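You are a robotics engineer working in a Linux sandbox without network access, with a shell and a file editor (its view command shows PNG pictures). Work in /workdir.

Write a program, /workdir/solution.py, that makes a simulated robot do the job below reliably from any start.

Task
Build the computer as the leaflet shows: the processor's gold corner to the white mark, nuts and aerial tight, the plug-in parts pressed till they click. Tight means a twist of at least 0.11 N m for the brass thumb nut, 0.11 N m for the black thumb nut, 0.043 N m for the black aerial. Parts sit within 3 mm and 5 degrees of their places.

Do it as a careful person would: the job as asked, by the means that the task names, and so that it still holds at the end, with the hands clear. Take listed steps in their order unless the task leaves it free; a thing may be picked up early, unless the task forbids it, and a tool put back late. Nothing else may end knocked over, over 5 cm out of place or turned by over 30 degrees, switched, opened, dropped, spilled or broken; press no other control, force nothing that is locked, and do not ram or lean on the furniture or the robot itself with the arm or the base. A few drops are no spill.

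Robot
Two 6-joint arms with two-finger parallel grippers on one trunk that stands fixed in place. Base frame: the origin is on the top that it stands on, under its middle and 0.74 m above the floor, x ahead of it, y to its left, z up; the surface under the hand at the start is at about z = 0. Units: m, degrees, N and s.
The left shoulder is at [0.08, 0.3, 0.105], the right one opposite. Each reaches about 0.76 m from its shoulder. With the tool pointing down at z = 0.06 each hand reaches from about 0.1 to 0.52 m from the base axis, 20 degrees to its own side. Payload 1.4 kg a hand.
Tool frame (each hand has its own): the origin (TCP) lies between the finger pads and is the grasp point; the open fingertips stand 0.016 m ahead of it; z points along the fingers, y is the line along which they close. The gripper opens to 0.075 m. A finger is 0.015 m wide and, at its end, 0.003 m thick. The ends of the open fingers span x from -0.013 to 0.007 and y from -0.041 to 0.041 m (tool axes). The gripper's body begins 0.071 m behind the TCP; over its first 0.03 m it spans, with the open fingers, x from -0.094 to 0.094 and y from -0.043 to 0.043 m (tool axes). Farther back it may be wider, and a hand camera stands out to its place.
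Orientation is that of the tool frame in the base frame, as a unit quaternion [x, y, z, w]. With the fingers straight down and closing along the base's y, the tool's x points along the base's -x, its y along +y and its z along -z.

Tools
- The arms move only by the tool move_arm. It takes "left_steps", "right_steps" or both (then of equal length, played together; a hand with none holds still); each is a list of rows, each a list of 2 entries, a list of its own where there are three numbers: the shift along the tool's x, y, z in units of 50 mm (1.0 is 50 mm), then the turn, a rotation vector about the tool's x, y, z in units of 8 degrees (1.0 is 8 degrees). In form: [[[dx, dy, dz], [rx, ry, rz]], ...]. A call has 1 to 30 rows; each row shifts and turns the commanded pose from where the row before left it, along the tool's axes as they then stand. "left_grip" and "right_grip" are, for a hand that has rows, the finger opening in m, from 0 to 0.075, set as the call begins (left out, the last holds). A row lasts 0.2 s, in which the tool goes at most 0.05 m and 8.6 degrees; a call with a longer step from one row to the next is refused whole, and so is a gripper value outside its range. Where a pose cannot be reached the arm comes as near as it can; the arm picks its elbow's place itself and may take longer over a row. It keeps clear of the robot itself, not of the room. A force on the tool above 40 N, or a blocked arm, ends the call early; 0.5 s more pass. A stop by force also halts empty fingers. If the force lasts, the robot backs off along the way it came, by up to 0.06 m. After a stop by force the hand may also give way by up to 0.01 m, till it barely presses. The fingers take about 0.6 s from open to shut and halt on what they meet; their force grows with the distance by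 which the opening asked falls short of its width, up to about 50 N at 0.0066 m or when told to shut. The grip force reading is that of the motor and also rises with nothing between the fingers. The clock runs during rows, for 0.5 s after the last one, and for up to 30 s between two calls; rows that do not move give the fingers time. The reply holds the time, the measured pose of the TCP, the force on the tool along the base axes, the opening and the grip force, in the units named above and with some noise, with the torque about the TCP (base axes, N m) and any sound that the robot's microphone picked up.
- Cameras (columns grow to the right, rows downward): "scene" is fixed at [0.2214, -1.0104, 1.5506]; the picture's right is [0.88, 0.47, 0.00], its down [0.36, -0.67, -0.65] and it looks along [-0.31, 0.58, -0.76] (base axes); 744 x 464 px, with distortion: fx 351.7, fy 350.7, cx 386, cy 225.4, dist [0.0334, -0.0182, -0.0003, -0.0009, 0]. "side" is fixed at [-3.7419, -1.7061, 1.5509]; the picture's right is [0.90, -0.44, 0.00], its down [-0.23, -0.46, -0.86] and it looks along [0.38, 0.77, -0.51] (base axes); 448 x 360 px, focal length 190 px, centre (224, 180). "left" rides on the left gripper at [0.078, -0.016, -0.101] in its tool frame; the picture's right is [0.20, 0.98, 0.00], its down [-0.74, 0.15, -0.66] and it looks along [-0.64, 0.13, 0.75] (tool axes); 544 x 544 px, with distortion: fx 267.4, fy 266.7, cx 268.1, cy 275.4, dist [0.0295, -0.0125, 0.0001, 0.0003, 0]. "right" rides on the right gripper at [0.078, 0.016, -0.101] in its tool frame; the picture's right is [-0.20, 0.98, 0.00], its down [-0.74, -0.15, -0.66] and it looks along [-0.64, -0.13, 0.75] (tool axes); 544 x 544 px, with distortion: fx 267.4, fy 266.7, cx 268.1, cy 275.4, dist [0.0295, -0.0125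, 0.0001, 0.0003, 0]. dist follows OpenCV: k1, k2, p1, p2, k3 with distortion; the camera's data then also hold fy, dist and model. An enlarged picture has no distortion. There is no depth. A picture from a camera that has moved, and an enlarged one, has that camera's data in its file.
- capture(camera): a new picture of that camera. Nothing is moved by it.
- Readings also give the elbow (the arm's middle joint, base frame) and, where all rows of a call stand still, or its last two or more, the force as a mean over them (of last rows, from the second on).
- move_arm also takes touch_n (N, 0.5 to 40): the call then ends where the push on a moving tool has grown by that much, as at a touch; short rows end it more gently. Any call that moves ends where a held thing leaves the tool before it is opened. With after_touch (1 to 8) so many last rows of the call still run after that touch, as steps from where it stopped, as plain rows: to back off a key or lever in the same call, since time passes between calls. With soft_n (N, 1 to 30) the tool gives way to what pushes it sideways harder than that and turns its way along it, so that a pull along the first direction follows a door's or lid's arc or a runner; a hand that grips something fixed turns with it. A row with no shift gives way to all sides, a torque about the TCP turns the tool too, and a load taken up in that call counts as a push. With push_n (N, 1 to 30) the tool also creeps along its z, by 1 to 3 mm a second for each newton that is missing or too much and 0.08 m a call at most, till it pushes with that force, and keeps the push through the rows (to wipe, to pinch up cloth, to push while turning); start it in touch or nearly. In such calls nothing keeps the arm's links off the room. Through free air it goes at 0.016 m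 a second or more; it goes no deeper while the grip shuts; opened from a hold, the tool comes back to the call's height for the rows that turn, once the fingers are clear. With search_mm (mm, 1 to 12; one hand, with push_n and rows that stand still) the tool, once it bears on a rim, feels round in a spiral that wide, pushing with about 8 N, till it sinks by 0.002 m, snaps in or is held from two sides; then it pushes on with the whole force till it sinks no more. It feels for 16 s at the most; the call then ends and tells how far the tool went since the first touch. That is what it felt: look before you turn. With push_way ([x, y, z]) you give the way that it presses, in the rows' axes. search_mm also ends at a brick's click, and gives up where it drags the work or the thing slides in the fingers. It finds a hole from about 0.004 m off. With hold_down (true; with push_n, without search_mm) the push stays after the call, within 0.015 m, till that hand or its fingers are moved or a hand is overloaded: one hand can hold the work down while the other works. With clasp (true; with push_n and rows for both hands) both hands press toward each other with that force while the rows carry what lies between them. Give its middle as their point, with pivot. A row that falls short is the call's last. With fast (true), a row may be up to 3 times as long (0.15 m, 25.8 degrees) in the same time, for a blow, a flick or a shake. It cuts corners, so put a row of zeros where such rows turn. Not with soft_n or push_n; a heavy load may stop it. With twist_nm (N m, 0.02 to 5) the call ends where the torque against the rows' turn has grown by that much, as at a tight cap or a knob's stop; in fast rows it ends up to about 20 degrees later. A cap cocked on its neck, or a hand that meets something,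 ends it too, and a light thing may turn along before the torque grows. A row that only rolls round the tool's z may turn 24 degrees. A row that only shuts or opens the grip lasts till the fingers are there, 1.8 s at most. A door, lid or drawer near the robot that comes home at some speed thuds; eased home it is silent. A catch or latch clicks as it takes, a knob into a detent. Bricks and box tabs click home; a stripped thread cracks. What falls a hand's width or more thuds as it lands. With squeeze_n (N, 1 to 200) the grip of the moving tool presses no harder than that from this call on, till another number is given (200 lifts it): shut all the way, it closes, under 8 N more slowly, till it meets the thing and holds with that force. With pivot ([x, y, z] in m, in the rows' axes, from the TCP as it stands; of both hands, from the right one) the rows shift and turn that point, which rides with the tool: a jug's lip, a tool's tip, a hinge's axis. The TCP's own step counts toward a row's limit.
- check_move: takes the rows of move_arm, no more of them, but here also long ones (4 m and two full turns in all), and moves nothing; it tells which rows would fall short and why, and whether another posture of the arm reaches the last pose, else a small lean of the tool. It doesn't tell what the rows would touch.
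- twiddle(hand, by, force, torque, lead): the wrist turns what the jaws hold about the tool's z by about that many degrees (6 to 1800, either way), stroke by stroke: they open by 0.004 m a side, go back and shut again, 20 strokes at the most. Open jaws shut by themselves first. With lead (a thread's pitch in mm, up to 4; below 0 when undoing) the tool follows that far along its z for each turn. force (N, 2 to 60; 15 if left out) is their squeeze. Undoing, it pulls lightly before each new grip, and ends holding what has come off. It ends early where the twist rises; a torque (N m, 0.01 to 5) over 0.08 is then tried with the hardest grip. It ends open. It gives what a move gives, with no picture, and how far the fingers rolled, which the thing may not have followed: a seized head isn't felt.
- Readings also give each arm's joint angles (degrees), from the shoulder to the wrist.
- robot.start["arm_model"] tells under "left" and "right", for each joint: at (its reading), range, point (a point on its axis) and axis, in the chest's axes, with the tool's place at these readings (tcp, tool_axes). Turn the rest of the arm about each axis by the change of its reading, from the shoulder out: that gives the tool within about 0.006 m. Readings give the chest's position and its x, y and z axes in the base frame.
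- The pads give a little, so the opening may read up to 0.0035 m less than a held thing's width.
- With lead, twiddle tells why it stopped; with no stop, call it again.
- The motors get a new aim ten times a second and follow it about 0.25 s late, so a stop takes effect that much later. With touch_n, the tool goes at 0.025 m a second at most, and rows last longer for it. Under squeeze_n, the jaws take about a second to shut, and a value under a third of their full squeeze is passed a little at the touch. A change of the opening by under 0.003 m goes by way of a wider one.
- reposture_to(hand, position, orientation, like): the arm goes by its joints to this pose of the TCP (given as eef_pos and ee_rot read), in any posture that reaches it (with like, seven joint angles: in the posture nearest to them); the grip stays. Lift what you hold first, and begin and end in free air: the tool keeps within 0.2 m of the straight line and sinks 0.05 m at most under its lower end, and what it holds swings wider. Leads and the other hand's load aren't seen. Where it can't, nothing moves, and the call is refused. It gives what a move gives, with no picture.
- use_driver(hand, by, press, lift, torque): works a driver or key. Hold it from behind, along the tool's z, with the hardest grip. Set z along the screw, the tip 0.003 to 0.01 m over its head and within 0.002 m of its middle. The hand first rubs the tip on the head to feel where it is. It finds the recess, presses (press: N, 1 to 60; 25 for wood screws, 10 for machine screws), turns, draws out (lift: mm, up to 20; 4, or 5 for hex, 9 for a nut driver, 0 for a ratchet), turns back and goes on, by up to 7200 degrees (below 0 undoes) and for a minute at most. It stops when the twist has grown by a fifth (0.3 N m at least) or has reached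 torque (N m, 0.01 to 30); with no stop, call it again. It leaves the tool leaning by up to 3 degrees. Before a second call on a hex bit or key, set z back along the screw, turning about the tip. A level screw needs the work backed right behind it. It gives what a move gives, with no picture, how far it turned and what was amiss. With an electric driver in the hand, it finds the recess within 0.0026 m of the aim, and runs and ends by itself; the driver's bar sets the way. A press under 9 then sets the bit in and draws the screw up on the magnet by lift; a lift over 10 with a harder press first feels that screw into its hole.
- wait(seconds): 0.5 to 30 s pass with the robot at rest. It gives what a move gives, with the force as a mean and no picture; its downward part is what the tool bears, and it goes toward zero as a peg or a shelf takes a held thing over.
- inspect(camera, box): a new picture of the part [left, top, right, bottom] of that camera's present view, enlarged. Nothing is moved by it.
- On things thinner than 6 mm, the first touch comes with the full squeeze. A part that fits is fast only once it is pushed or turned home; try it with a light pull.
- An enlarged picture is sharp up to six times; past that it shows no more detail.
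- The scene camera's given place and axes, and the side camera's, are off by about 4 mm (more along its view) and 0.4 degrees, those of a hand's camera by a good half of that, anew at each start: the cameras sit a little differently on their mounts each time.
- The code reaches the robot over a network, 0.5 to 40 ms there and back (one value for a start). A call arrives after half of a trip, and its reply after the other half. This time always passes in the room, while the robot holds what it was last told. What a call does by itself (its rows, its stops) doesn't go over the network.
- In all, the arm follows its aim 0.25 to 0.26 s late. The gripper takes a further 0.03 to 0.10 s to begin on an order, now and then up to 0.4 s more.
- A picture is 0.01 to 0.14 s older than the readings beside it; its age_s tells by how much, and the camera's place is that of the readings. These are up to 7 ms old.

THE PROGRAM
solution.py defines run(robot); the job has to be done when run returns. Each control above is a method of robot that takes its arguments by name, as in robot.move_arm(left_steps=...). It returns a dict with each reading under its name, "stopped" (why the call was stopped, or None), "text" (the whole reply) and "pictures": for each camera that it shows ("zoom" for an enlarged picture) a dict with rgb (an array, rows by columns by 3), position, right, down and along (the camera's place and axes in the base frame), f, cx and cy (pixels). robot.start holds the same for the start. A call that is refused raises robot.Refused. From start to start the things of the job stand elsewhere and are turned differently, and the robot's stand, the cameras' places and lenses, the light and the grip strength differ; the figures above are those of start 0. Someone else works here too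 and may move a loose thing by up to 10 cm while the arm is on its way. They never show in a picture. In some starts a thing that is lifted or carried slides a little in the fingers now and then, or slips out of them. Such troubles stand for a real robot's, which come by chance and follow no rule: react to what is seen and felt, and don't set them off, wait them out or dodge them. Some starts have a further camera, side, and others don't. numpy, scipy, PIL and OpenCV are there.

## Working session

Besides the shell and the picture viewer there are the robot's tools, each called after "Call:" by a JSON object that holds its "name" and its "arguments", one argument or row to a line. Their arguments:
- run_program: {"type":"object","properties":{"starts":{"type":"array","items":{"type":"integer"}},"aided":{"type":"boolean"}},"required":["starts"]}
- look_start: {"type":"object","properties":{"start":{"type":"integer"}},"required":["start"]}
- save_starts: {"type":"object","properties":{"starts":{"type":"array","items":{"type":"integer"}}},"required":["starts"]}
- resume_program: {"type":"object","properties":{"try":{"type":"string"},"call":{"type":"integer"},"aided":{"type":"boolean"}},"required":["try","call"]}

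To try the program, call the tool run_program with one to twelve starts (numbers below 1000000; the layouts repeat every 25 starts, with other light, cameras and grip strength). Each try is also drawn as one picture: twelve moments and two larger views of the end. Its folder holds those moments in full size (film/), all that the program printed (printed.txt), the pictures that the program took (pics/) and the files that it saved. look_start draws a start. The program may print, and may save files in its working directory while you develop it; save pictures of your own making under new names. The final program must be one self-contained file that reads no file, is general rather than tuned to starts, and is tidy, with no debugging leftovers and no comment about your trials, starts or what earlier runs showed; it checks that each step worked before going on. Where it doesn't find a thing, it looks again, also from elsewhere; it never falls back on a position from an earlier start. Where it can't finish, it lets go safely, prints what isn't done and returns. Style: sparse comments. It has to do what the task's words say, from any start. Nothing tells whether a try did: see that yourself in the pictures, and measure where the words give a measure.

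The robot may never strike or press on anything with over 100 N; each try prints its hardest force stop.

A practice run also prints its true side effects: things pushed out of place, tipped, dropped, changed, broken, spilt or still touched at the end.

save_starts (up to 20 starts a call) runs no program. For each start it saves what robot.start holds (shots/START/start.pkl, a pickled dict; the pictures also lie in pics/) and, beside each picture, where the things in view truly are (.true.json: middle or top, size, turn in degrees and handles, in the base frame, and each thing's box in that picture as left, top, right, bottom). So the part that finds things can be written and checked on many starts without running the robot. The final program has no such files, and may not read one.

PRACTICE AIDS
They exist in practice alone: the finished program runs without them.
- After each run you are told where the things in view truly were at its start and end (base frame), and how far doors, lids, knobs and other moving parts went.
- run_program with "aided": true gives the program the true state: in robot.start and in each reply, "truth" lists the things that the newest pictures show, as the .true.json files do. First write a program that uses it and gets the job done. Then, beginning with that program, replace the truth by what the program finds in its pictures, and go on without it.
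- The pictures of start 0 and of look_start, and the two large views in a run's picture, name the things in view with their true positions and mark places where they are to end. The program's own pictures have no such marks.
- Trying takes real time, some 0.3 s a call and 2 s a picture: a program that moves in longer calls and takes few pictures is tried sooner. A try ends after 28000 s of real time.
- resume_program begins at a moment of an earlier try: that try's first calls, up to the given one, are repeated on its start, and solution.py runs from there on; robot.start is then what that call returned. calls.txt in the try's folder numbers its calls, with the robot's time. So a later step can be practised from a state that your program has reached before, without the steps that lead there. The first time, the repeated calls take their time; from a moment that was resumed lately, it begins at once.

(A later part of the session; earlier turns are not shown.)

```bash
cd /workdir && cat src/i_screw.py src/j_job.py dev/build.py dev/logger.py dev/x_drop.py
```

```text
# ---------------------------------------------------------------- screwing

PITCH = 0.7
LIGHT_SQUEEZE = 14


class Stud:
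    """A hand that turns a round part on an upright stud, stroke by stroke, between two yaws."""

    def __init__(self, arm, handling, seat, grip, yaws):
        self.arm, self.handling, self.seat, self.grip = arm, handling, seat, grip
        self.first, self.last = yaws[0], yaws[-1]
        self.height = 1.5
        self.trims = {}

    def tool(self, yaw):
        return self.seat @ at(z=self.height, yaw=yaw) @ self.grip

    def yaw(self):
        middle = (self.first + self.last) / 2
        return middle + wrap(yaw_of(inv(self.seat) @ self.arm.place @ inv(self.grip)) - middle)

    def swing(self, yaw, squeeze):
        """Shuts the fingers with a force, or with 0 opens them, and turns to a yaw; returns how far clockwise that was."""
        arm, start = self.arm, self.yaw()
        stations = [arm.command]
        for between in np.linspace(start, yaw, int(abs(start - yaw) / 18) + 2)[1:]:
            joints = arm.solve(self.tool(between), stations[-1])
            if joints is None:
                raise Trouble(f"the {arm.side} arm cannot turn that far")
            stations.append(joints + arm.trim)
        arm.send(stations, rest=1, grip=0 if squeeze else self.handling.opening, squeeze_n=squeeze or 200, fast=True)
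        return start - self.yaw()

    def stroke(self, yaw, squeeze):
        """A swing that learns the trim which suits its direction."""
        arm, clockwise = self.arm, yaw < self.yaw()
        arm.trim = self.trims.get(clockwise, arm.trim)
        turned = self.swing(yaw, squeeze)
        miss = arm.steer(self.tool(yaw), PINCH, free=not squeeze) if abs(self.yaw() - yaw) < 4 else np.zeros(3)
        note("  stroke", turned, -miss, arm.opening / MM, arm.force, arm.torque @ arm.place[:3, 2])
        if not squeeze and np.abs(miss).max() > 2:
            arm.arrive(self.tool(yaw), PINCH, 2)
        self.trims[clockwise] = arm.trim
        return turned

    def effort(self):
        arm = self.arm
        by_lag = 0.87 * STIFFNESS[5] * (arm.command - arm.joints)[5]
        return (by_lag - arm.torque @ arm.place[:3, 2]) / 2 / -self.grip[2, 2]

    def tighten(self):
        """Tries the part with a hard grip, in small steps while it resists; tells whether it is tight."""
        idle, twists = [], []
        for yaw in self.first - np.array([3, 5]):
            self.swing(yaw, 0)
            idle.append(self.effort())
        for yaw in np.arange(self.first - 9, self.last, -4):
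            self.swing(yaw, self.handling.squeeze)
            twists.append(self.effort() - np.mean(idle))
            if len(twists) > 3 and (min(twists[-3:]) > self.handling.twist or np.mean(twists[-3:]) < 0.06):
                break
        note("tighten", np.array(idle), np.array(twists), self.arm.opening / MM)
        if self.arm.opening / MM < self.handling.width / 2:
            raise Trouble("there is nothing on the stud")
        return min(twists[-3:]) > self.handling.twist

    def run_down(self, left):
        """Turns a part home, some degrees away, with a grip that slips before the thread is strained; tells whether it got tight."""
        turned, trial = 0, left + 90
        while turned < left + 7 * 360:
            height = 1.5 + PITCH * max(left - turned - 540, 0) / 360
            self.height = height - 2 * (turned < left / 6)
            turned += max(self.stroke(self.last, LIGHT_SQUEEZE), 20)
            self.height = height
            self.stroke(self.first, 0)
            if turned > trial:
                self.watch(round(turned))
                if self.tighten():
                    return True
                trial = turned + 180
        return False

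    def slacken(self, angle):
        count = int(angle / (self.first - self.last)) + 1
        for _ in range(count):
            self.stroke(self.last, 0)
            self.stroke(self.last + angle / count, 200)


class Screwing(Work):
    def arc(self, arm, part, handling, grip, seat):
        """The longest run of yaws through which the hand can turn the part on its seat, clockwise."""
        def reaches(yaw, height):
            joints = arm.solve(seat @ at(z=height, yaw=yaw) @ grip)
            return joints is not None and arm.chain.margin(joints) > 2.5

        points, things, runs = hand_points(handling.opening * MM), arm.surroundings(part), [[]]
        for yaw in arm.bearing(seat[:3, 3]) - yaw_of(seat) + np.arange(110, -111, -10):
            if reaches(yaw, 8) and clearance(apply(seat @ at(z=2, yaw=yaw) @ grip, points), things) > 3:
                runs[-1].append(yaw)
            else:
                runs.append([])
        yaws = max(runs, key=len)
        return yaws if len(yaws) > 3 and reaches(yaws[len(yaws) // 3], handling.rise + 9) else []

    def stud(self, arm, part, handling, seat):
        """Chooses the hand's lean for a stud; returns it with the stud and the yaw at which to come down."""
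        arcs = {lean: self.arc(arm, part, handling, hand_pose(*handling.point, 0, lean), seat) for lean in handling.leans}
        note("arcs", [(round(a[0]), round(a[-1])) if a else None for a in arcs.values()])
        lean = max(arcs, key=lambda lean: arcs[lean] and len(arcs[lean]) + 30 * np.cos(lean * DEG) or 0)
        if not arcs[lean]:
            raise Trouble(f"there is no room to turn the {part.name}")
        return lean, Stud(arm, handling, seat, hand_pose(*handling.point, 0, lean), arcs[lean]), arcs[lean][len(arcs[lean]) // 3]

    def screw(self, arm, part, handling, base, seats, slack=0):
        """Sets a part on its stud, unless it is there already, tightens it and turns it back by slack."""
        seat = base.place @ seats[0]
        lean, stud, yaw = self.stud(arm, part, handling, seat)
        stud.watch = lambda tag="": (arm.look(apply(seat, part.shape.points)), truth(self, part, tag))
        if part.base is base:
            tool = stud.tool(yaw)
            arm.travel(raised(tool, 45), grip=handling.opening)
            self.align(arm, [arm.look()], base)
            arm.settle(tool, PINCH, [height for height in (24, 19, 12, 6, 2, 0) if arm.solve(raised(tool, height + 3)) is not None])
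            left = 0
        else:
            self.pick(arm, part, dataclasses.replace(handling, leans=(lean,)))
            self.grasp = part.local = part.local @ at(yaw=yaw_of(inv(part.local)))
            for tool, point in self.offers(arm, part, handling, base, seat @ at(yaw=yaw)):
                arm.settle(tool, point, np.r_[np.arange(arm.above(tool, point) - 3, 0, -3), 0], free=False)
                if arm.press(tool, point, 2.5) < handling.rise - 5:
                    break
            part.put(seat, base)
            left = 360 * handling.turns
            stud.watch()
        if not stud.run_down(left):
            raise Trouble(f"the {part.name} does not get tight")
        if slack:
            stud.watch("tight")
            stud.slacken(slack)
        self.withdraw(arm, handling.opening)
        if not self.sits(arm, part, seat):
            note("DOUBT")
            print(f"The {part.name} is tight, but may not be all the way down.")


# ---------------------------------------------------------------- the job

ALL_ROUND = tuple(range(0, 360, 15))
BOARD = Handling(23.7, (72, 8, 14), (-90,), (0,), rise=14)
NUT = Handling(21, (0, 0, 14.5), ALL_ROUND, (8, 14, 20, 26, 32), rise=12.7, room=9, turns=6, twist=0.3)
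PROCESSOR = Handling(38, (0, 0, 7.7), (0, 180), (0, 4), rise=2.5, tolerance=0.8)
SINK = Handling(56, (0, 0, 23), (0, 180), (-8, 0, 8, 16), rise=17, room=14)
SUPPLY = Handling(54.5, (0, 0, 34), (0, 180), (-8, 0, 8, 16), rise=9.5, room=14)
FAN = Handling(55.7, (0, 0, 10.5), (0, 90, 180, 270), (0, 8), rise=7.5, clicks=True)
MEMORY = Handling(6.2, (0, 0, 29), (0,), (8, 16, 24), rise=6, lift=26, clicks=True)
DISK = Handling(70, (0, 0, 70), (0,), (20, 27, 34), rise=22.3, lift=24, clicks=True)
CARD = Handling(9.7, (-4.05, 0, 50), (90,), (10, 16, 22, 28), rise=9.15, lift=18, clicks=True)
STICK = Handling(17, (0, 0, 42), (0,), (30, 36, 42), rise=9.3, lift=16, clicks=True)
AERIAL = Handling(9.4, (0, 0, 72), ALL_ROUND, (26, 32, 38, 44), rise=11, lift=16, turns=3, squeeze=30, twist=0.09)


class Job(Screwing):
    def steps(self):
        """The leaflet's steps: a name, the arm, the part, its handling, what it goes onto and its seats there."""
        left, right, frame, board, brass, black = self.left, self.right, self.frame, self.board, self.brass, self.black
        return [
            ("main board", left, board, BOARD, frame, [at(0, 55, 11.6)]),
            ("brass nut A", right, brass[0], NUT, board, [at(-77, 77)]),
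            ("brass nut B", right, brass[1], NUT, board, [at(77, -77)]),
            ("processor", left, self.processor, PROCESSOR, board, [at(0, 28, 5.3)]),
            ("heat sink", left, self.sink, SINK, board, [at(0, 28, 9.3, yaw) for yaw in (0, 180)]),
            # The first nut is left slack till the second is on, so that the heat sink is drawn down level.
            ("far black nut", right, black[0], NUT, board, [at(43, 28, 41.3)], 240),
            ("near black nut", right, black[1], NUT, board, [at(-43, 28, 41.3)]),
            ("tightening the far black nut", right, black[0], NUT, board, [at(43, 28, 41.3)]),
            ("power supply", right, self.supply, SUPPLY, frame, [at(42, -98, 1)]),
            ("fan", left, self.fan, FAN, board, [at(0, 28, 41.3, yaw) for yaw in (0, 90, 180, 270)]),
            ("first memory stick", right, self.memory[0], MEMORY, board, [at(4, -30)]),
            ("second memory stick", right, self.memory[1], MEMORY, board, [at(4, -55)]),
            ("first disk", right, self.disks[0], DISK, frame, [at(-42, -98, 1)]),
            ("second disk", right, self.disks[1], DISK, frame, [at(-80, -98, 1)]),
            ("network card", right, self.card, CARD, board, [at(-76, 8)]),
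            ("boot stick", right, self.stick, STICK, board, [at(72, 30, 23.5)]),
            ("aerial", right, self.aerial, AERIAL, board, [at(72, -2, 28)]),
        ]

    def perform(self, arm, part, handling, *where):
        for last in (False, False, True):
            try:
                return (self.screw if handling.turns else self.mount)(arm, part, handling, *where)
            except Trouble as trouble:
                note("RETRY", str(trouble))
                self.let_go(arm, part, handling)
                if last:
                    raise
                print(f"Trying again, as {trouble}.")

    def park(self):
        for arm in (self.left, self.right):
            with contextlib.suppress(Trouble):
                arm.park()


def run(robot):
    job = Job(robot)
    undone = [name for name, *_ in job.steps()]
    try:
        job.survey()
        for name, *step in job.steps():
            note("=====", name, _TIME[0])
            job.perform(*step)
            undone.remove(name)
    except (Trouble, robot.Refused) as trouble:
        print(f"Stopped, as {trouble}. Not done: {', '.join(undone)}.")
    else:
        print("The computer is built.")
    job.park()
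"""build.py [--from RUN:stepname] [--x file] step step ..."""
import sys,glob,pickle,base64,copy
a=sys.argv[1:]; state=None; extra=''
def stream(path):
    out=[]
    with open(path,'rb') as f:
        while True:
            try: out.append(pickle.load(f))
            except EOFError: return out
while a and a[0].startswith('--'):
    if a[0]=='--x': extra=open(a[1]).read()
    else:
        run,name=a[1].split(':'); d=sorted(glob.glob(f'/workdir/runs/{run}'))[-1]
        state=[k for k in stream(d+'/keep.pkl') if k['tag']=='state' and k['name'].startswith(name)][0]['state']
        st=stream(d+'/calls.pkl')[0][3]
        if st['t']>0:
            line=[l for l in open(d+'/solution.py') if l.startswith('_STATE =')][0]; st=pickle.loads(base64.b64decode(line.split("'")[1]))['start']
        state['start']=st; print('resume',d.split('/')[-1],'call',state['call'])
    a=a[2:]
s=''.join(open(f).read() for f in sorted(glob.glob('/workdir/src/[a-y]_*.py')))+open('/workdir/dev/logger.py').read()+extra
if a and '=' in a[0]:
    a={(tuple(pickle.load(open(f'/workdir/shots/{n}/start.pkl','rb'))['pictures']['scene']['position'])[0] if n else None):x.split('=')[1].split(',') for x in a for n in x.split('=')[0].split(',')}
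    a={(round(float(k),4) if k else k):v for k,v in a.items()}
s+=f"\n_ONLY = {a!r}\n_STATE = "+(f"_pickle.loads(_b64.b64decode({base64.b64encode(pickle.dumps(state)).decode()!r}))" if state else 'None')+'\n'
open('/workdir/solution.py','w').write(s); compile(s,'s','exec')


import pickle as _pickle, time as _time, traceback as _tb, base64 as _b64
_LOGF = [None]; _CALL = [0]; _LAST = [None]; _TIME = [0]
def note(*a):
    if _LOGF[0] is None: _LOGF[0] = open('log.txt', 'a')
    print(f'[{_CALL[0]}]', *['(' + ' '.join(f'{y:g}' for y in np.round(x, 2) + 0.0) + ')' if isinstance(x, np.ndarray) else round(float(x), 2) if isinstance(x, (float, np.floating)) else x for x in a], file=_LOGF[0], flush=True)
def keep(tag, **k):
    with open('keep.pkl', 'ab') as f: _pickle.dump(dict(tag=tag, call=_CALL[0], **k), f)
def tw(t): return np.r_[t[:3] / MM, t[3:] / DEG].round(2)
def tp(t): return tw(np.r_[t[:3, 3], rotvec(t)])
def _things(arm): return [(t.name, t.place, t.base is arm) for t in arm.things]
def _flush():
    if _LAST[0]:
        call, v = _LAST[0]; keep('after', view=call, camera=v.camera, things=_things(v.arm)); _LAST[0] = None
class _Proxy:
    def __init__(s, robot):
        s._r = robot; s.start = robot.start; s.Refused = robot.Refused; s._f = open('calls.pkl', 'wb'); s._put('start', {}, robot.start)
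    def _put(s, name, kw, o):
        o = dict(o); s.last = o
        if 'pictures' in o: o['pictures'] = {k: {a: b for a, b in v.items() if a != 'rgb'} for k, v in o['pictures'].items()}
        _pickle.dump((_CALL[0], name, kw, o), s._f); s._f.flush()
    def __getattr__(s, name):
        def call(**kw):
            _flush(); _CALL[0] += 1
            try: o = getattr(s._r, name)(**kw)
            except s.Refused as e:
                note('REFUSED', name, str(e)); s._put(name, kw, {'refused': str(e)}); raise
            s._put(name, kw, o); _TIME[0] = o.get('t', _TIME[0])
            extra = [l for l in o['text'].split('\n') if l and not l.startswith(('t:', 'left_', 'right_', 'chest', 'left joints', 'right joints', 'stops so far', 'stopped in'))]
            if name not in ('capture', 'inspect', 'check_move') and (extra or o.get('stopped')): note('>>', name, o.get('t'), o.get('stopped'), ' | '.join(extra))
            return o
        return call
_look = Arm.look
def _look2(self, *a, **k):
    v = _look(self, *a, **k)
    keep('view', side=self.side, camera=v.camera, mount=self.mount, opening=self.opening, joints=self.joints, shift=self.shift, things=_things(self))
    _LAST[0] = _CALL[0], v
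    return v
Arm.look = _look2
def truth(job, part, tag=''):
    c = [t for t in job.left.robot.last.get('truth') or [] if all(w in t['name'] for w in part.name.split())]
    if c:
        t = min(c, key=lambda t: np.linalg.norm(t['centre'][:2] - part.place[:2, 3]))
        note('TRUE', tag, np.array(t['centre']) / MM, 'yaw', t['yaw'], 'tilt', t.get('tilt'), np.array(t['foot_top_z']) / MM, {k: v for k, v in t.items() if k not in ('name', 'centre', 'yaw', 'tilt', 'foot_top_z', 'box', 'size')} or '')
_steps = Job.steps
def _steps2(job):
    out = _steps(job)
    only = _ONLY.get(round(float(job.left.robot.start['pictures']['scene']['position'][0]), 4), _ONLY.get(None)) if isinstance(_ONLY, dict) else _ONLY
    for n in only or []:
        if n.startswith('x_'): globals()[n](job)
    only = [n for n in only or [] if not n.startswith('x_')]
    return [m for n in only for m in out if n.replace('_', ' ') in m[0]] if only else out
Job.steps = _steps2
_run = run
def run(robot):
    t0 = _time.process_time(); p = _Proxy(robot)
    try: _run(p)
    except Exception: note(_tb.format_exc()); print(_tb.format_exc()[-200:])
    note('===== end', _TIME[0]); _flush()


def _seed(job): return int(abs(job.left.robot.start['pictures']['scene']['position'][0]) * 1e4)
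def x_probe(job, bearing):
    import re
    arm = job.right; R = job.right.robot._r
    arm.travel(arm.polar(220, bearing, 120), grip=30)
    for lean in (-44, -36, -28, -20, -10, 0, 20, 45):
        for twist in range(-120, 121, 20):
            ok = lambda q: q is not None and arm.chain.margin(q) > 0.5
            rs = [r for r in range(200, 49, -6) if ok(arm.chain.inverse(arm.polar(r, bearing, 14.5, lean, twist)))]
            if len(rs) < 3: continue
            poses = [arm.chain.forward(arm.command)] + [arm.polar(r, bearing, 14.5, lean, twist) for r in rs]
            rows = [[(step[:3] / 0.05).round(6).tolist(), (step[3:] / DEG / 8).round(6).tolist()] for step in [twist_between(a, b) for a, b in zip(poses, poses[1:])]]
            keep('self', bearing=bearing, lean=lean, twist=twist, out=[(rs, R.check_move(right_steps=rows)['text'])])
def drop_on_way(job, arm, part, fraction):
    send = arm.send
    def cut(stations, **k):
        del arm.send
        path = arm.between([arm.command, *stations], 30)
        arm.send(path[:max(2, int(len(path) * fraction))], rest=0)
        note('DROP', part.name, tp(part.place)); keep('drop', name=part.name, place=part.place)
        part.base = part.local = None
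        arm.grip(arm.opening / MM + 8, squeeze_n=200)
        raise Trouble(f"the {part.name} slipped out of the fingers")
    arm.send = cut
def x_drop(job):
    rng = np.random.default_rng(_seed(job))
    job.survey()
    steps = {s[0]: s[1:6] for s in _steps(job)}
    job.perform(*steps['main board'])
    group = [('first memory stick', 'first disk', 'aerial'), ('network card', 'boot stick', 'first memory stick'), ('second disk', 'network card', 'aerial'), ('first disk', 'boot stick', 'aerial', 'second memory stick')][_seed(job) % 4]
    for name in (*group, 'brass nut B', 'far black nut', *rng.choice(['processor', 'heat sink', 'fan'], 2, replace=False)):
        arm, part, handling, base, seats = steps[name]
        note('=====', name, _TIME[0])
        try:
            goal = job.pick(arm, part, dataclasses.replace(handling, leans=handling.leans[1:2]) if handling.turns else handling, [] if handling.turns else [base.place @ s for s in seats])
        except Trouble as t:
            note('SKIP', str(t)); job.let_go(arm, part, handling); continue
        if handling.turns:
            part.local = part.local @ at(yaw=yaw_of(inv(part.local))); goal = base.place @ seats[0] @ at(yaw=60)
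        drop_on_way(job, arm, part, rng.uniform(0.1, 0.75))
        with contextlib.suppress(Trouble):
            arm.travel(raised(goal @ inv(part.local), handling.rise + 16))
        point = arm.place[:3, 3] * [1, 1, 0]
        for twist, lean in ((0, 0), (0, 25), (70, 5), (-70, 5)):
            with contextlib.suppress(Trouble):
                arm.travel(arm.viewpoint(point, 250, arm.bearing(point) + twist, lean), grip=75)
                arm.look(); note('dropview')
    raise SystemError
```

```bash
cd /workdir && dev/sm '022*' ; cat dev/u.py
```

```text
022_start0 ['end', '198.2'] braA:R3
022_start2 ['end', '1701.4'] braA:m<52> braB:RF<54> farbla:<70> neabla:<101> farbla:<87> aer:<0>
022_start11 ['end', '401.6'] maiboa:Rf! braA:<62> braB:R3
022_start26 ['end', '1533.7'] braA:<54> braB:R<54> heasin:F farbla:<69> neabla:<95> farbla:<82> boo:R3Sf8
022_start31 ['end', '1687.0'] braA:<53> braB:F<57> farbla:<84> neabla:<78> farbla:<96> netcar:mm aer:<0>
022_start34 ['end', '982.3'] braA:<54> braB:F<55> farbla:<69> neabla:R3f15!
022_start38 ['end', '1746.6'] maiboa:m3 braA:<61> braB:ffC<53> farbla:<71> neabla:<102> farbla:<88> secdis:S aer:<-1>
022_start40 ['end', '2209.4'] braA:m3<55> braB:m3F<61> farbla:<61> neabla:m3<99> farbla:<90> fan:f secmem:mm aer:<0>
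022_start42 ['end', '1892.1'] braA:m3<56> braB:<55> farbla:<57> neabla:F<102> farbla:<77> powsup:R secmem:m4S aer:<0>
022_start44 ['end', '1588.5'] braA:<57> braB:<53> heasin:F farbla:<58> neabla:<109> farbla:<75> aer:<0>
022_start46 ['end', '1582.8'] braA:<54> braB:<54> farbla:<70> neabla:<106> farbla:<84> aer:<-1>
022_start48 ['end', '1572.7'] braA:<58> braB:<58> pro:R farbla:<60> neabla:<111> farbla:<77> aer:<0>
import pickle,cv2,numpy as np,glob
def load(run):
    L=pickle.load(open(glob.glob(f'/workdir/runs/{run}*/log.pkl')[0],'rb'))
    for e in L:
        if 'png' in e: e['cam']['rgb']=cv2.imdecode(e['png'],1)[...,::-1].copy()
    return L
def show(ims,out='a',cols=3,labels=None,scale=1,gamma=1):
    h=max(i.shape[0] for i in ims);w=max(i.shape[1] for i in ims);cols=min(cols,len(ims))
    W=np.zeros((h*((len(ims)+cols-1)//cols),w*cols,3),np.uint8)
    for k,i in enumerate(ims):
        i=np.ascontiguousarray(i).copy()
        if i.ndim==2: i=np.dstack([i]*3).copy()
        if gamma!=1: i=(255*(i/255.)**gamma).astype(np.uint8)
        if labels is not None: cv2.putText(i,str(labels[k]),(3,14),0,0.5,(255,255,0),1)
        W[h*(k//cols):h*(k//cols)+i.shape[0],w*(k%cols):w*(k%cols)+i.shape[1]]=i
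    if scale!=1: W=cv2.resize(W,None,fx=scale,fy=scale,interpolation=cv2.INTER_AREA if scale<1 else cv2.INTER_CUBIC)
    cv2.imwrite(f'/workdir/tmp/{out}.png',W[...,::-1])
for _f in sorted(glob.glob('/workdir/src/[a-y]_*.py')): exec(compile(open(_f).read(),_f,'exec'))
np.set_printoptions(suppress=True,linewidth=200,precision=3)
def camT(c): return pose(c['position'],Rotation.from_matrix(np.array([c['right'],c['down'],c['along']]).T).as_matrix())
def V(e): return View(e['cam'],camT(e['cam']))
def draw(v,items,k=1,gamma=.8,crop=None):
    im=cv2.resize((255*(v.rgb/255.)**gamma).astype(np.uint8),None,fx=k,fy=k,interpolation=cv2.INTER_CUBIC)
    for n,(s,p) in enumerate(items):
        pts,_=v.outline(s,p,[Thing('',it[0],local=it[1]) for m,it in enumerate(items) if m!=n])
        for x,y in (v.project(apply(p,pts))+.5)*k-.5:
            cv2.circle(im,(int(x*16),int(y*16)),10,[(255,0,0),(255,0,255),(0,255,0),(255,255,0),(0,255,255)][n%5],-1,cv2.LINE_AA,4)
    return im
def rectify(v,place,z,x0,x1,y0,y1,k=6,grid=10,axes='xy',gamma=.7):
    a,b=np.meshgrid(np.arange(x0,x1,1/k),np.arange(y1,y0,-1/k))
    P={'xy':np.dstack([a,b,z+0*a]),'xz':np.dstack([a,z+0*a,b]),'yz':np.dstack([z+0*a,a,b])}[axes]
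    px=v.project(apply(place,P*MM)).astype(np.float32)
    im=cv2.remap((255*(v.rgb/255.)**gamma).astype(np.uint8),px,None,cv2.INTER_CUBIC); o=im.copy()
    for x in range(int(np.ceil(x0/grid)*grid),int(x1),grid): cv2.line(o,(int((x-x0)*k),0),(int((x-x0)*k),9999),(255,255,0),1)
    for y in range(int(np.ceil(y0/grid)*grid),int(y1),grid): cv2.line(o,(0,int((y1-y)*k)),(9999,int((y1-y)*k)),(255,255,0),1)
    im=cv2.addWeighted(im,.7,o,.3,0)
    for x in range(int(np.ceil(x0/grid)*grid),int(x1),grid): cv2.putText(im,str(x),(int((x-x0)*k)+1,im.shape[0]-3),0,.4,(255,0,0),1)
    for y in range(int(np.ceil(y0/grid)*grid),int(y1),grid): cv2.putText(im,str(y),(1,int((y1-y)*k)-2),0,.4,(255,0,0),1)
    return im
def truth(e,name,n=0):
    t=[t for t in e['truth'] if t['name']==name][n]
    return at(t['centre'][0]*1000,t['centre'][1]*1000,t['foot_top_z'][0]*1000,t['yaw']+90)
def tw(t): return np.r_[t[:3]/MM,t[3:]/DEG].round(2)
def tri(obs):
    A=np.zeros((3,3));b=np.zeros(3);rs=[]
    for v,place,px in obs:
        c=inv(place)@v.camera; r=unit(c[:3,:3]@np.r_[(np.array(px)-v.centre)/v.focal,1]); M=np.eye(3)-np.outer(r,r);A+=M;b+=M@c[:3,3];rs.append((M,c[:3,3]))
    p=np.linalg.solve(A,b); return (p/MM).round(1),np.round([np.linalg.norm(M@(p-c))/MM for M,c in rs],1)
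def visible(v,shape,place,others=()):
    eye=(inv(place)@v.camera)[:3,3]; points=shape.edges(eye)
    keep=np.flatnonzero(v.shows(v.project(apply(place,points))))
    keep=keep[~shape.hides(eye,points[keep],-0.04*MM)]
    for other,op in others:
        into=inv(op)@place; keep=keep[~other.hides(apply(into,eye),apply(into,points[keep]),0.4*MM)]
    return keep,eye
def bundle(make,par,groups,fixed=(),reaches=(2,1.2,.8,.5,.3,0,0),sig=2.0,arg=False,quiet=False):
    """groups: dicts with views, place, anchor, prior, others(optional, relative to place)"""
    names=[k for k in par if k not in fixed]; p0=dict(par); n=len(names)
    for reach in reaches:
        cache={}
        def shapes(v):
            key=getattr(v,'arg',None) if arg else None
            if key not in cache:
                mk=(lambda p:make(p,key)) if arg else make
                cache[key]=(mk(par),[mk({**par,k:par[k]+1e-5}) for k in names])
            return cache[key]
        data=[]
        for g in groups:
            parts=[]
            for v in g['views']:
                S,D=shapes(v)
                keep,eye=visible(v,S,g['place'],g.get('others',()))
                if len(keep)<3: continue
                pts=S.edges(eye)[keep]; px,nr=v.normals(g['place'],pts,S.tangents[keep])
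                depth=np.median(apply(inv(v.camera)@g['place'],pts)[:,2]); span=float(np.clip(reach*MM*v.focal[0]/depth,2.5,60))
                J=v.jacobian(g['place'],pts,nr)
                G=np.array([((d.edges(eye)[keep]-pts)/1e-5*J[:,:3]).sum(1) for d in D]).T
                parts.append((*v.steps(px,nr,int(span)+2),J,G,np.full(len(pts),span/2)))
            data.append([np.concatenate(x) for x in zip(*parts)])
        dp=np.zeros(n); tws=[np.zeros(6) for g in groups]
        for shrink in .85**np.arange(8):
            H=np.eye(n)/sig**2; b=np.array([p0[k]-par[k] for k in names])/sig**2; st=[]
            for g,(off,w,J,G,wd),t in zip(groups,data,tws):
                aim,tr=match(off,w,J@t+G@dp,np.maximum(wd*shrink,.8)); g['share']=np.mean(tr>.4); g['rms']=np.sqrt(np.sum(tr*(aim-J@t-G@dp)**2)/tr.sum()); tr=tr/1.5**2
                A=(J.T*tr)@J+g['prior']; g['info']=A; a=J.T@(tr*aim)+g['prior']@twist_between(g['place'],g['anchor']); B=(J.T*tr)@G
                Ai=np.linalg.inv(A); H+=(G.T*tr)@G-B.T@Ai@B; b+=G.T@(tr*aim)-B.T@Ai@a; st.append((Ai,a,B))
            dp=np.linalg.solve(H,b); tws=[Ai@(a-B@dp) for Ai,a,B in st]
        for k,d in zip(names,dp): par[k]+=d
        for g,t in zip(groups,tws): g['place']=nudged(g['place'],t)
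    sd=np.sqrt(np.diag(np.linalg.inv(H)))
    if not quiet:
        print(', '.join(f'{k}={par[k]:.2f}'+(f'(±{s:.1f})' if s>.15 else '') for k,s in zip(names,sd)))
        print('share',np.round([g['share'] for g in groups],2)[:30],'rms',np.round(np.mean([g['rms'] for g in groups]),2))
    return par
NOM={s:pose([.0782,-k*.0162,-.1003],Rotation.from_matrix(np.array([[k*.2028,.9792,0],[-.7385,k*.1527,-.6566],[-.643,k*.1336,.7542]]).T).as_matrix()) for s,k in (('left',1),('right',-1))}
def loadv(run):
    L=load(run); M=dict(NOM)
    for side in M:
        es=[e for e in L if e['tag']=='finger' and e['side']==side]
        if es: M[side]=inv(fit_edges([View(es[3]['cam'],np.eye(4))],finger_shape(es[3]['opening']),inv(NOM[side]),spread(2,2,2,.25,.25,.25),7).place)
    for e in L:
        e['v']=V(e); e['mount']=M[e['side']]; e['v'].mask_hand(M[e['side']],e['opening'])
    return L
def find(L,name,n=0):
    out={}
    for e in L:
        for t in e['truth']:
            if t['name']==name: out[tuple(t['centre'])]=at(t['centre'][0]*1000,t['centre'][1]*1000,t['foot_top_z'][0]*1000,t['yaw']+90)
    return list(out.values())[n] if n is not None else list(out.values())
def pairs(L,tag):
    es=[e for e in L if e['tag']==tag]
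    return [(a,b) for a,b in zip(es[::2],es[1::2])]
def stream(path):
    out=[]
    with open(path,'rb') as f:
        while True:
            try: out.append(pickle.load(f))
            except EOFError: return out
def rundir(run): return sorted(glob.glob(f'/workdir/runs/{run}'))[-1]
def calls(run): return stream(rundir(run)+'/calls.pkl')
def kept(run): return stream(rundir(run)+'/keep.pkl')
def loadc(run):
    L=loadv(run); obs=[o for o in pickle.load(open('/workdir/tmp/obs.pkl','rb')) if o['run']==run]
    s=pickle.load(open(f"/workdir/shots/{run.split('start')[1]}/start.pkl",'rb'))
    for side in NOM:
        cal=Calibration(Chain(s['arm_model'][side],np.array([0,0,.105])))
        for o in obs:
            if o['side']==side: cal.add(o['tag'],o['P']@at(z=3*(o['tag']=='frame')),spread(1,1,1,.1,.1,.3),cal.chain.inverse(o['tool']),o['mount']@o['rel'],o['info'])
        for e in L:
            if e['side']==side: e['tool']=cal.tool(cal.chain.inverse(pose(e['p'],e['R']))); e['v'].camera=e['tool']@e['mount']; e['cal']=cal
    return L
def groups_for(tag,name,S,runs=(1,4,20),n=0,off=np.eye(4),prior=(2,2,1.5,.25,.25,2)):
    G=[]
    for r in runs:
        L=loadc(f'008_start{r}')
        for a,b in pairs(L,tag):
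            P=min(find(L,name,None),key=lambda P:np.linalg.norm(b['v'].project(P[:3,3])-272))@off
            f=fit_edges([b['v']],S,P,spread(*prior),4)
            G.append(dict(views=[b['v']],place=f.place,anchor=P,prior=spread(*prior)))
    return G
class FakeRobot:
    def __init__(s,n=1): s.start=pickle.load(open(f'/workdir/shots/{n}/start.pkl','rb'))
def layout(n):
    import json
    out={}
    for t in {(t['name'],tuple(t['centre'])):t for f in glob.glob(f'/workdir/shots/{n}/pics/000_*.true.json') for t in json.load(open(f))['things'] if 'centre' in t and 'foot_top_z' in t}.values():
        out.setdefault(t['name'],[]).append(at(t['centre'][0]*1000,t['centre'][1]*1000,t['foot_top_z'][0]*1000,t['yaw']+90))
    return out
def picmap(run):
    fs=sorted((int(p.split('/')[-1].split('_')[0]),p) for p in glob.glob(rundir(run)+'/pics/*.png'))
    ks=[c[0] for c in calls(run) if c[1] in ('capture','inspect') and 'pictures' in c[3]]
    return dict(zip(ks[::-1],[p for n,p in fs][::-1]))
def views(run, only=None):
    d=rundir(run); C={c[0]:c for c in calls(run)}; out=[]
    pics=picmap(run)
    ks=[k for k in kept(run) if k['tag']=='view']; off=0
    for k in ks:
        if only is not None and k['call'] not in only: continue
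        o=C[k['call']][3]; p=dict(list(o['pictures'].values())[0]); p['rgb']=cv2.imread(pics[k['call']+off])[...,::-1]
        v=View(p,k['camera']); v.mask_hand(k['mount'],k['opening']); v.__dict__.update({a:b for a,b in k.items() if a!='camera'}); v.truth=o.get('truth'); out.append(v)
    return out
def tp(t): return tw(np.r_[t[:3, 3], rotvec(t)])
class Replay:
    class Refused(Exception): pass
    def __init__(s,run):
        s.C=calls(run); s.k=0; s.pics=picmap(run); s.start=s.fill(0); s.truth={}
        for c in s.C:
            for t in c[3].get('truth') or []: s.truth.setdefault(t['name'],{})[tuple(np.round(t['centre'][:2],2))]=at(t['centre'][0]*1000,t['centre'][1]*1000,t['foot_top_z'][0]*1000,t['yaw']+90)
    def fill(s,k):
        o=s.C[k][3]
        for n,p in o.get('pictures',{}).items():
            f=s.pics.get(k); p['rgb']=cv2.imread(f)[...,::-1] if f else np.zeros((544,544,3),np.uint8)
        return o
    def __getattr__(s,name):
        def call(**kw):
            if name=='check_move': return {'text':''}
            if name in('capture','inspect'):
                s.k+=1
                while s.C[s.k][1] not in ('capture','inspect'): s.k+=1
            else:
                while s.k+1<len(s.C) and s.C[s.k+1][1] not in ('capture','inspect'): s.k+=1
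                if s.C[s.k][1] in ('capture','inspect'): raise EOFError
            return s.fill(s.k)
        return call
def note(*a): print(*[np.round(x, 2).tolist() if isinstance(x, (np.ndarray, float)) else x for x in a])

SHAPES={t.name:t.shape for t in Scene(FakeRobot()).things}
def overlay(v,names=None,k=1):
    its=[(SHAPES[n],p) for n,p,h in v.things if p is not None and n in SHAPES and n!='robot' and (names is None or n in names)]
    return draw(v,its,k)[::-1,::-1]
def peek(run,cs=None,last=6,names=None,raw=False,out='a',cols=3,scale=1,gamma=.8):
    ks=[k['call'] for k in kept(run) if k['tag']=='view']; vs=views(run,cs or ks[-last:])
    after={k['view']:k for k in kept(run) if k['tag']=='after'}
    for v in vs:
        if v.call in after: v.things=after[v.call]['things']; v.camera=after[v.call]['camera']
    show([(255*(v.rgb[::-1,::-1]/255.)**gamma).astype(np.uint8) if raw else overlay(v,names) for v in vs],labels=[v.call for v in vs],out=out,cols=cols,scale=scale)
def track(run,side):
    C=calls(run); s=C[0][3]; ch=Chain(s['arm_model'][side],np.array(s['chest position']))
    rd=lambda o:pose(o[side+'_eef_pos'],Rotation.from_quat(o[side+'_ee_rot']).as_matrix())
    T=rd(s); out=[]
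    for n,name,kw,o in C[1:]:
        if side+'_steps' in kw and name=='move_arm':
            for a,b in kw[side+'_steps']: T=T@pose(np.array(a)*.05,rot(np.array(b)*8*DEG))
            q0=np.array(o[side+'_joint angles'])[MOVING_JOINTS]*DEG
            out.append((n,ch.inverse(T,q0)/DEG,ch.inverse(rd(o),q0)/DEG,q0/DEG,o))
    return ch,out
def staged(n,cls=None):
    job=(cls or Job)(FakeRobot(n)); L=layout(n)
    def P(name,k=0,z=None):
        p=L[name][k].copy()
        if z is not None: p[2,3]=z*MM
        return p
    for t,name in ((job.frame,'computer frame'),(job.board,'main board'),(job.processor,'processor'),(job.sink,'heat sink'),(job.fan,'cooling fan'),(job.supply,'power supply')):
        if name in L: t.put(P(name,0,t.height))
    for ts,name in ((job.brass,'brass thumb nut'),(job.black,'black thumb nut')):
        for k,t in enumerate(ts):
            if k<len(L.get(name,[])): t.put(P(name,k))
    job.frame.put(at(350,0,6.5))
    m=max(L['memory stick'],key=lambda p:p[1,3]); job.stand.put(m@at(0,-66,-8))
    return job
def aviews(run,cs):
    vs=views(run,cs); after={k['view']:k for k in kept(run) if k['tag']=='after'}
    for v in vs:
        v.before=v.things; v.camera0=v.camera
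        if v.call in after: v.things=after[v.call]['things']; v.camera=after[v.call]['camera']
    return vs
def placeof(v,name,k=None):
    c=[(h,p) for n,p,h in v.things if n==name and p is not None]
    return max(c,key=lambda c:c[0])[1] if k is None else c[k][1]
def crop(v,point,half=45,size=400,items=(),gamma=.7):
    import copy
    c=v.project(point); k=size/(2*half); w=copy.copy(v)
    M=np.array([[k,0,-k*(c[0]-half)],[0,k,-k*(c[1]-half)]])
    w.rgb=cv2.warpAffine(v.rgb,M,(size,size),flags=cv2.INTER_CUBIC); w.clear=cv2.warpAffine(v.clear,M,(size,size),flags=0)
    w.focal=v.focal*k; w.centre=v.centre*k+M[:,2]
    return draw(w,list(items),1,gamma)[::-1,::-1]
def tagged(run,step,tag):
    import re
    out=[];on=False
    for l in open(rundir(run)+'/log.txt'):
        if '=====' in l: on=step in l
        m=re.match(r'\[(\d+)\] '+tag,l)
        if on and m: out.append(int(m.group(1)))
    return out
def runs(pat): return [d.split('/')[-1] for d in sorted(glob.glob('/workdir/runs/'+pat))]
def drops(pat='024_*'):
    import re
    out=[]
    for r in runs(pat):
        C=calls(r); L=open(rundir(r)+'/log.txt').read()
        for m in re.finditer(r'\[(\d+)\] DROP (.*?) \((.*?)\)',L):
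            c=int(m[1]); name=m[2]
            dv=[int(x) for x in re.findall(r'\[(\d+)\] dropview',L) if int(x)>c][:4]
            p=np.array(m[3].split()[:3],float)
            ts={(tuple(t['centre'])):t for k in dv for t in C[k][3].get('truth') or [] if all(w in t['name'] for w in name.split())}
            t=min(ts.values(),key=lambda t:np.linalg.norm(np.array(t['centre'][:2])*1000-p[:2])-t['tilt']*3,default=None)
            out.append(dict(run=r,name=name,p=p*MM,calls=dv,centre=np.array(t['centre']),tilt=t['tilt'],yaw=t['yaw']))
    return out
```

```bash
cd /workdir && cat dev/t_hunt.py dev/t_choose.py dev/t_survey.py dev/ed.py; grep -l "slipped out" runs/*/printed.txt runs/*/log.txt 2>/dev/null | grep -v 02[34]_ | head -30; for f in $(grep -l "left the tool" runs/*/log.txt | grep -v 02[34]_); do echo $f; grep -B3 "left the tool" $f | cut -c1-200 | head -8; done | head -120
```

```text
from u import *
import sys,time
D=drops(); k,n=map(int,sys.argv[1:3]); out=[]
for i,d in list(enumerate(D))[k::n]:
    vs=views(d['run'],d['calls']); S=SHAPES[d['name']]
    known=[Thing(n,SHAPES[n],local=p) for n,p,h in vs[0].things if p is not None and n in SHAPES and n!='robot']
    t=time.time(); H=Hunt(vs,S,known); P=H.poses(d['p'],8); t=time.time()-t
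    e=[np.linalg.norm(apply(p,S.centre)-d['centre'])*1000 for p in P]
    sc=H.score(np.array([p[:3,:3] for p in P]),np.array([apply(p,S.centre) for p in P]),.03*S.radius+.0007)
    print(i,d['run'][9:],d['name'],d['tilt'],'|',np.round(e[:4]),np.round([np.arccos(p[2,2].clip(-1,1))/DEG for p in P[:4]]),sc[:4].round(2),round(t),flush=True)
    out.append((i,P))
    pickle.dump(out,open(f'/workdir/tmp/hunt{k}.pkl','wb'))
from u import *
import u,time,sys
FakeRobot.check_move=lambda s,**k:{'text':''}
u.note=lambda *a:print(' '.join(str(np.round(x,1).tolist() if isinstance(x,(np.ndarray,float)) else x) for x in (a[1:3]+a[4:5] if a[0]=='choose' else a[1:])).replace(', ',','),end=' | ')
for n in map(int,sys.argv[1:]):
    job=staged(n); t=time.time(); print(n,end=': ')
    class Done(Exception): pass
    def pick(arm,part,handling,goals=()):
        if part.place is not None and not job.choose(arm,part,handling,goals): print('NONE',part.name,end=' | ')
        raise Done
    job.pick=pick
    for name,*step in job.steps():
        arm,part,h,base,seats=step[:5]
        if part.base is base: continue
        try: job.perform(arm,part,h,base,seats)
        except Done: part.put(base.place@seats[0],base)
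    print(round(time.time()-t))
from u import *
import sys,time
for run in sys.argv[1:]:
    r=Replay(run); sc=Scene(r); out=[]; S=sc.search; F=[]; ft=sc.fit
    def fit(*a): F.append(ft(*a)); return F[-1]
    sc.fit=fit
    def search(views,thing,*a,**k):
        F.clear(); f=S(views,thing,*a,**k)
        if thing.name=='frame': out.append('F' if f and f.share>.75 else '.'); return f
        T=[P for n,d in r.truth.items() if all(w in n for w in thing.name.split()) for P in d.values()]
        out.append(f' {thing.name[:5]} '+(f'{min(np.linalg.norm((f.place-P)[:2,3]) for P in T)/MM:.0f}/{f.merit:.2f}/{max([0]+[g.merit for g in F if g.view and g.view.detail(thing.shape,g.place,[o for o in sc.things if o.place is not None and o is not thing and o.base is not thing])>.35 and colour_share(g.view,thing.shape,g.place)>.45 and min(np.linalg.norm((g.place-P)[:2,3]) for P in T)>.012]):.2f}' if f else 'MISSING')); return f
    sc.search=search; t=time.time(); sc.survey(); print(run,''.join(out),round(time.time()-t))
import glob
def sub(a,b,count=1):
    hits=[f for f in glob.glob('/workdir/src/*.py') if a in open(f).read()]
    assert len(hits)==1,(hits,a)
    s=open(hits[0]).read(); assert count==0 or s.count(a)==count,(s.count(a),a)
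    open(hits[0],'w').write(s.replace(a,b))
def method(name,new,indent='    '):
    import re
    for f in glob.glob('/workdir/src/*.py'):
        s=open(f).read(); m=re.search(rf'^{indent}def {name}\(.*?(?=^\n+{indent}?\S|^\n+\S|\Z)' if indent=='' else rf'^    def {name}\(.*?(?=^\n+(    )?\S|\Z)',s,re.S|re.M) if indent else re.search(rf'^def {name}\(.*?(?=^\n+\S|\Z)',s,re.S|re.M)
        if m:
            new=new.strip('\n')
            open(f,'w').write(s[:m.start()]+new+'\n'+s[m.end():] if new else s[:m.start()-1]+s[m.end():]); return
    raise KeyError(name)
runs/020_start33/printed.txt
runs/020_start38/printed.txt
runs/020_start6/printed.txt
runs/022_start11/printed.txt
runs/022_start34/printed.txt
runs/020_start33/log.txt
runs/020_start38/log.txt
runs/020_start6/log.txt
runs/022_start11/log.txt
runs/022_start34/log.txt
runs/020_start2/log.txt
[324]   back (-0.68 0.31 0.55)
[325]   stroke 2485.82 (4.64 -0.61 1.06) 19.2 (0.6 -2.1 0.3) 0.0
[326]   back (0.52 -1.43 -0.15)
[327] >> move_arm 482.9 stopped in row 9 (right hand): the held thing left the tool; the commanded pose is now the measured one stopped in row 9 (right hand): the held thing left the tool; the command
--
[504] tighten (-0.03 0.08) (0.05 0.13 0.18 0.17 0.13 0.14 0.14 0.12 0.11 0.09 0.19 0.13 0.09 0.13 0.18 0.1 0.19 0.17 0.19 0.17 0.21 0.21 0.21 0.21 0.16 0.16 0.25 0.22 0.27 0.18 0.25 0.27 0.17 0.16 0.1
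[505]   stroke 1517.36 (-0.09 -0.03 -3.32) 19.2 (-5.8 -14.8 0.3) -0.15
[506]   back (-0.67 0.15 -0.87)
runs/020_start33/log.txt
[321] shut 54.9 (0.39 -0.72 -0.17 -0.24 -0.28 -0.2)
[322]   settle 5.0 (0.15 -1.43 -0.74) (0.05 -0.04 -0.07) (0.5 -0.7 -5.1)
[323]   settle 20.0 (-0.08 -1.04 -0.17) (-0.12 -0.06 -0.23) (-0.6 1.5 -6.2)
[325] >> move_arm 372.8 stopped in row 7 (right hand): the held thing left the tool; the commanded pose is now the measured one stopped in row 7 (right hand): the held thing left the tool; the command
runs/020_start38/log.txt
[85] shut 23.7 (-0.11 -0.3 -0.58 0.5 0.06 -0.08)
[86]   settle 5.0 (0.69 0.87 3.73) (-0.01 0.1 -0.07) (2.3 -0.3 -4.1)
[87]   settle 20.0 (-0.66 0.6 -0.29) (0.08 0.34 -0.08) (-0.1 -0.2 -4.4)
[89] >> move_arm 130.9 stopped in row 9 (left hand): the held thing left the tool; the commanded pose is now the measured one stopped in row 9 (left hand): the held thing left the tool; the commanded 
runs/020_start6/log.txt
[585] shut 54.8 (-0.12 -0.43 0.69 -0.38 -0.22 -0.03)
[586]   settle 5.0 (-2.65 -2.25 -1.38) (-0.26 0.63 0.03) (-1.2 -0.8 -5.2)
[587]   settle 20.0 (-1.14 -0.27 0.7) (-0.34 0.56 0.02) (0.4 0.1 -5.2)
[589] >> move_arm 791.5 stopped in row 22 (right hand): the held thing left the tool; the commanded pose is now the measured one stopped in row 22 (right hand): the held thing left the tool; the comma
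runs/022_start11/log.txt
[85] shut 23.8 (0.02 0.25 -0.53 -0.01 -0.28 0.19)
[86]   settle 5.0 (-0.85 1.1 0.01) (0.32 0.24 -0.18) (1 0.4 -3.3)
[87]   settle 20.0 (-0.17 1.44 -0.79) (0.32 0.23 -0.18) (-0.5 -0.4 -3.6)
[89] >> move_arm 132.7 stopped in row 8 (left hand): the held thing left the tool; the commanded pose is now the measured one stopped in row 8 (left hand): the held thing left the tool; the commanded 
runs/022_start2/log.txt
[235]   stroke -170.05 (0.77 -0.08 -1.7) 30.0 (3.2 5.3 1.4) 0.01
[236]   stroke 170.27 (-0.85 0.18 0.78) 18.9 (-2.9 -4.7 0.8) -0.01
[237]   stroke -170.0 (1.44 0.69 1.92) 30.0 (1.1 1.2 1.4) 0.02
[238] >> move_arm 363.7 stopped in row 11 (right hand): the held thing left the tool; the commanded pose is now the measured one stopped in row 11 (right hand): the held thing left the tool; the comma
runs/022_start26/log.txt
[635]   stroke 159.55 (-2.64 0.79 -1.4) 19.0 (-4.2 -14.1 -6.6) -0.03
[636] >> move_arm 1014.7 None stops so far: 1, the hardest at 40 N
[636]   stroke -159.66 (-0.47 -0.42 0.17) 30.3 (-2.2 -3.2 -1.3) 0.0
[637] >> move_arm 1017.6 stopped in row 8 (right hand): the held thing left the tool; the commanded pose is now the measured one stops so far: 1, the hardest at 40 N | stopped in row 8 (right hand): t
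--
[648]   stroke 140.93 (-2.96 0.68 -2.71) 19.0 (-0.1 -4.2 -0.1) 0.08
[649] >> move_arm 1034.4 None stops so far: 1, the hardest at 40 N
[649]   stroke -160.73 (-0.83 -0.92 0.28) 30.3 (-2.4 -3.5 -0.9) 0.01
runs/022_start31/log.txt
[603]   stroke -159.8 (0.47 -1.04 -0.19) 30.2 (-2 -2.6 -1.4) 0.0
[604]   stroke 159.23 (-0.62 0.29 -0.34) 18.8 (5.5 6.8 0.2) -0.14
[605]   stroke -159.1 (0.39 -0.42 -0.37) 29.9 (-2.1 -2.5 -0.7) -0.0
[606] >> move_arm 978.6 stopped in row 9 (right hand): the held thing left the tool; the commanded pose is now the measured one stopped in row 9 (right hand): the held thing left the tool; the command
runs/022_start34/log.txt
[534] tighten (0.08 0.05) (0.17 0.09 0.1 0.1 0.11 0.1 0.12 0.03 -0.01) 18.7
[535]   stroke 78.69 (-1.19 0.08 -5.8) 19.3 (-3.6 -11.6 -1.8) -0.14
[536]   stroke -119.09 (0.23 -0.26 -0.07) 30.4 (0.5 0.1 -0.3) 0.02
[537] >> move_arm 820.1 stopped in row 9 (right hand): the held thing left the tool; the commanded pose is now the measured one stopped in row 9 (right hand): the held thing left the tool; the command
--
[577] shut 18.7 (0.05 -0.03 0.7 0.12 0.17 0.13)
[578]   settle 5.0 (0.38 -0.25 -1.54) (0.08 -0.1 -0.03) (-0.5 0.1 -0.7)
[579] RETRY the black nut slipped out of the fingers
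runs/022_start38/log.txt
[272]   stroke -219.78 (1.04 0.28 0.03) 30.0 (-3.2 -6 -1.7) -0.05
[273]   stroke 219.64 (-1.05 0.89 2) 18.9 (-0.7 1.6 0.6) -0.04
[274]   stroke -219.64 (-0.01 -0.21 0.98) 30.0 (6.2 12.7 2.1) -0.0
[275] >> move_arm 380.5 stopped in row 10 (right hand): the held thing left the tool; the commanded pose is now the measured one stopped in row 10 (right hand): the held thing left the tool; the comma
[276]   stroke 116.18 (0 0 0) 0.0 (2.2 4.2 1.7) -0.02
[277]   stroke -116.41 (-0.65 -1.26 -1.54) 30.0 (3 4.1 0.7) 0.02
[278] >> move_arm 387.3 stopped in row 11 (right hand): the held thing left the tool; the commanded pose is now the measured one stopped in row 11 (right hand): the held thing left the tool; the comma
--
runs/022_start40/log.txt
[259]   stroke -220.03 (0.05 -0.28 -0.09) 29.9 (-0.8 -2 -1.2) -0.0
[260]   stroke 219.86 (-0.15 -0.43 3.3) 18.9 (-2.3 -4.1 -1.9) -0.03
[261]   stroke -219.96 (-0.03 0.94 0.44) 29.8 (0.7 3.5 0.7) 0.0
[262] >> move_arm 384.1 stopped in row 13 (right hand): the held thing left the tool; the commanded pose is now the measured one stopped in row 13 (right hand): the held thing left the tool; the comma
--
[1122]   settle 0 (0.12 -0.66 -2.09) (-0.09 0.42 0.05) (1 1.7 0.1)
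[1124]   settle 0 (0.26 0.11 5.64) (0.25 0.38 0.02) (1.5 0 0.7)
[1125]   settle 0 (0.2 0.02 1.76) (0.02 0.41 0.04) (1.2 0.5 1)
runs/022_start42/log.txt
[615] tighten (0.03 0.01) (0.02 0.14 0.08 0.09 0.06 0.02) 18.4
[616]   stroke 111.81 (0.81 -0.5 -0.33) 19.0 (-1.5 -2.7 0.7) -0.02
[617]   stroke -140.33 (-0.46 0.88 -1.43) 29.9 (4.7 4.5 0.2) 0.03
[618] >> move_arm 885.4 stopped in row 10 (right hand): the held thing left the tool; the commanded pose is now the measured one stopped in row 10 (right hand): the held thing left the tool; the comma
runs/022_start44/log.txt
[262]   stroke -120.06 (0.96 1.22 0.07) 29.9 (2.2 1.8 -0.9) 0.01
[263]   stroke 119.96 (0.87 0.22 0.21) 20.1 (2.8 1.1 0.6) -0.06
[264]   stroke -119.96 (0.27 0.39 -1.13) 29.9 (3.2 2.1 -0.4) 0.04
[265] >> move_arm 466.8 stopped in row 9 (right hand): the held thing left the tool; the commanded pose is now the measured one stopped in row 9 (right hand): the held thing left the tool; the command
--
[601]   stroke -159.56 (0.58 0.01 0.66) 30.3 (-0.9 -0.4 -0.7) -0.02
[602]   stroke 159.38 (1.04 -0.49 -1.22) 19.0 (-0.7 -7.7 -0.6) -0.12
[603]   stroke -159.76 (-0.44 0.29 0.22) 29.9 (-3.1 -3.3 -1.4) -0.01
runs/022_start48/log.txt
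[194]   stroke -219.79 (0.36 0.51 0.83) 29.8 (5.8 13.5 1.7) 0.02
[195]   stroke 219.55 (-2.32 2.32 2.15) 18.7 (-0.1 7.1 2.2) -0.04
[196]   stroke -219.55 (-1.13 -1.23 -0.78) 29.8 (2.5 3.8 1.3) 0.03
[197] >> move_arm 317.2 stopped in row 12 (right hand): the held thing left the tool; the commanded pose is now the measured one stopped in row 12 (right hand): the held thing left the tool; the comma
```

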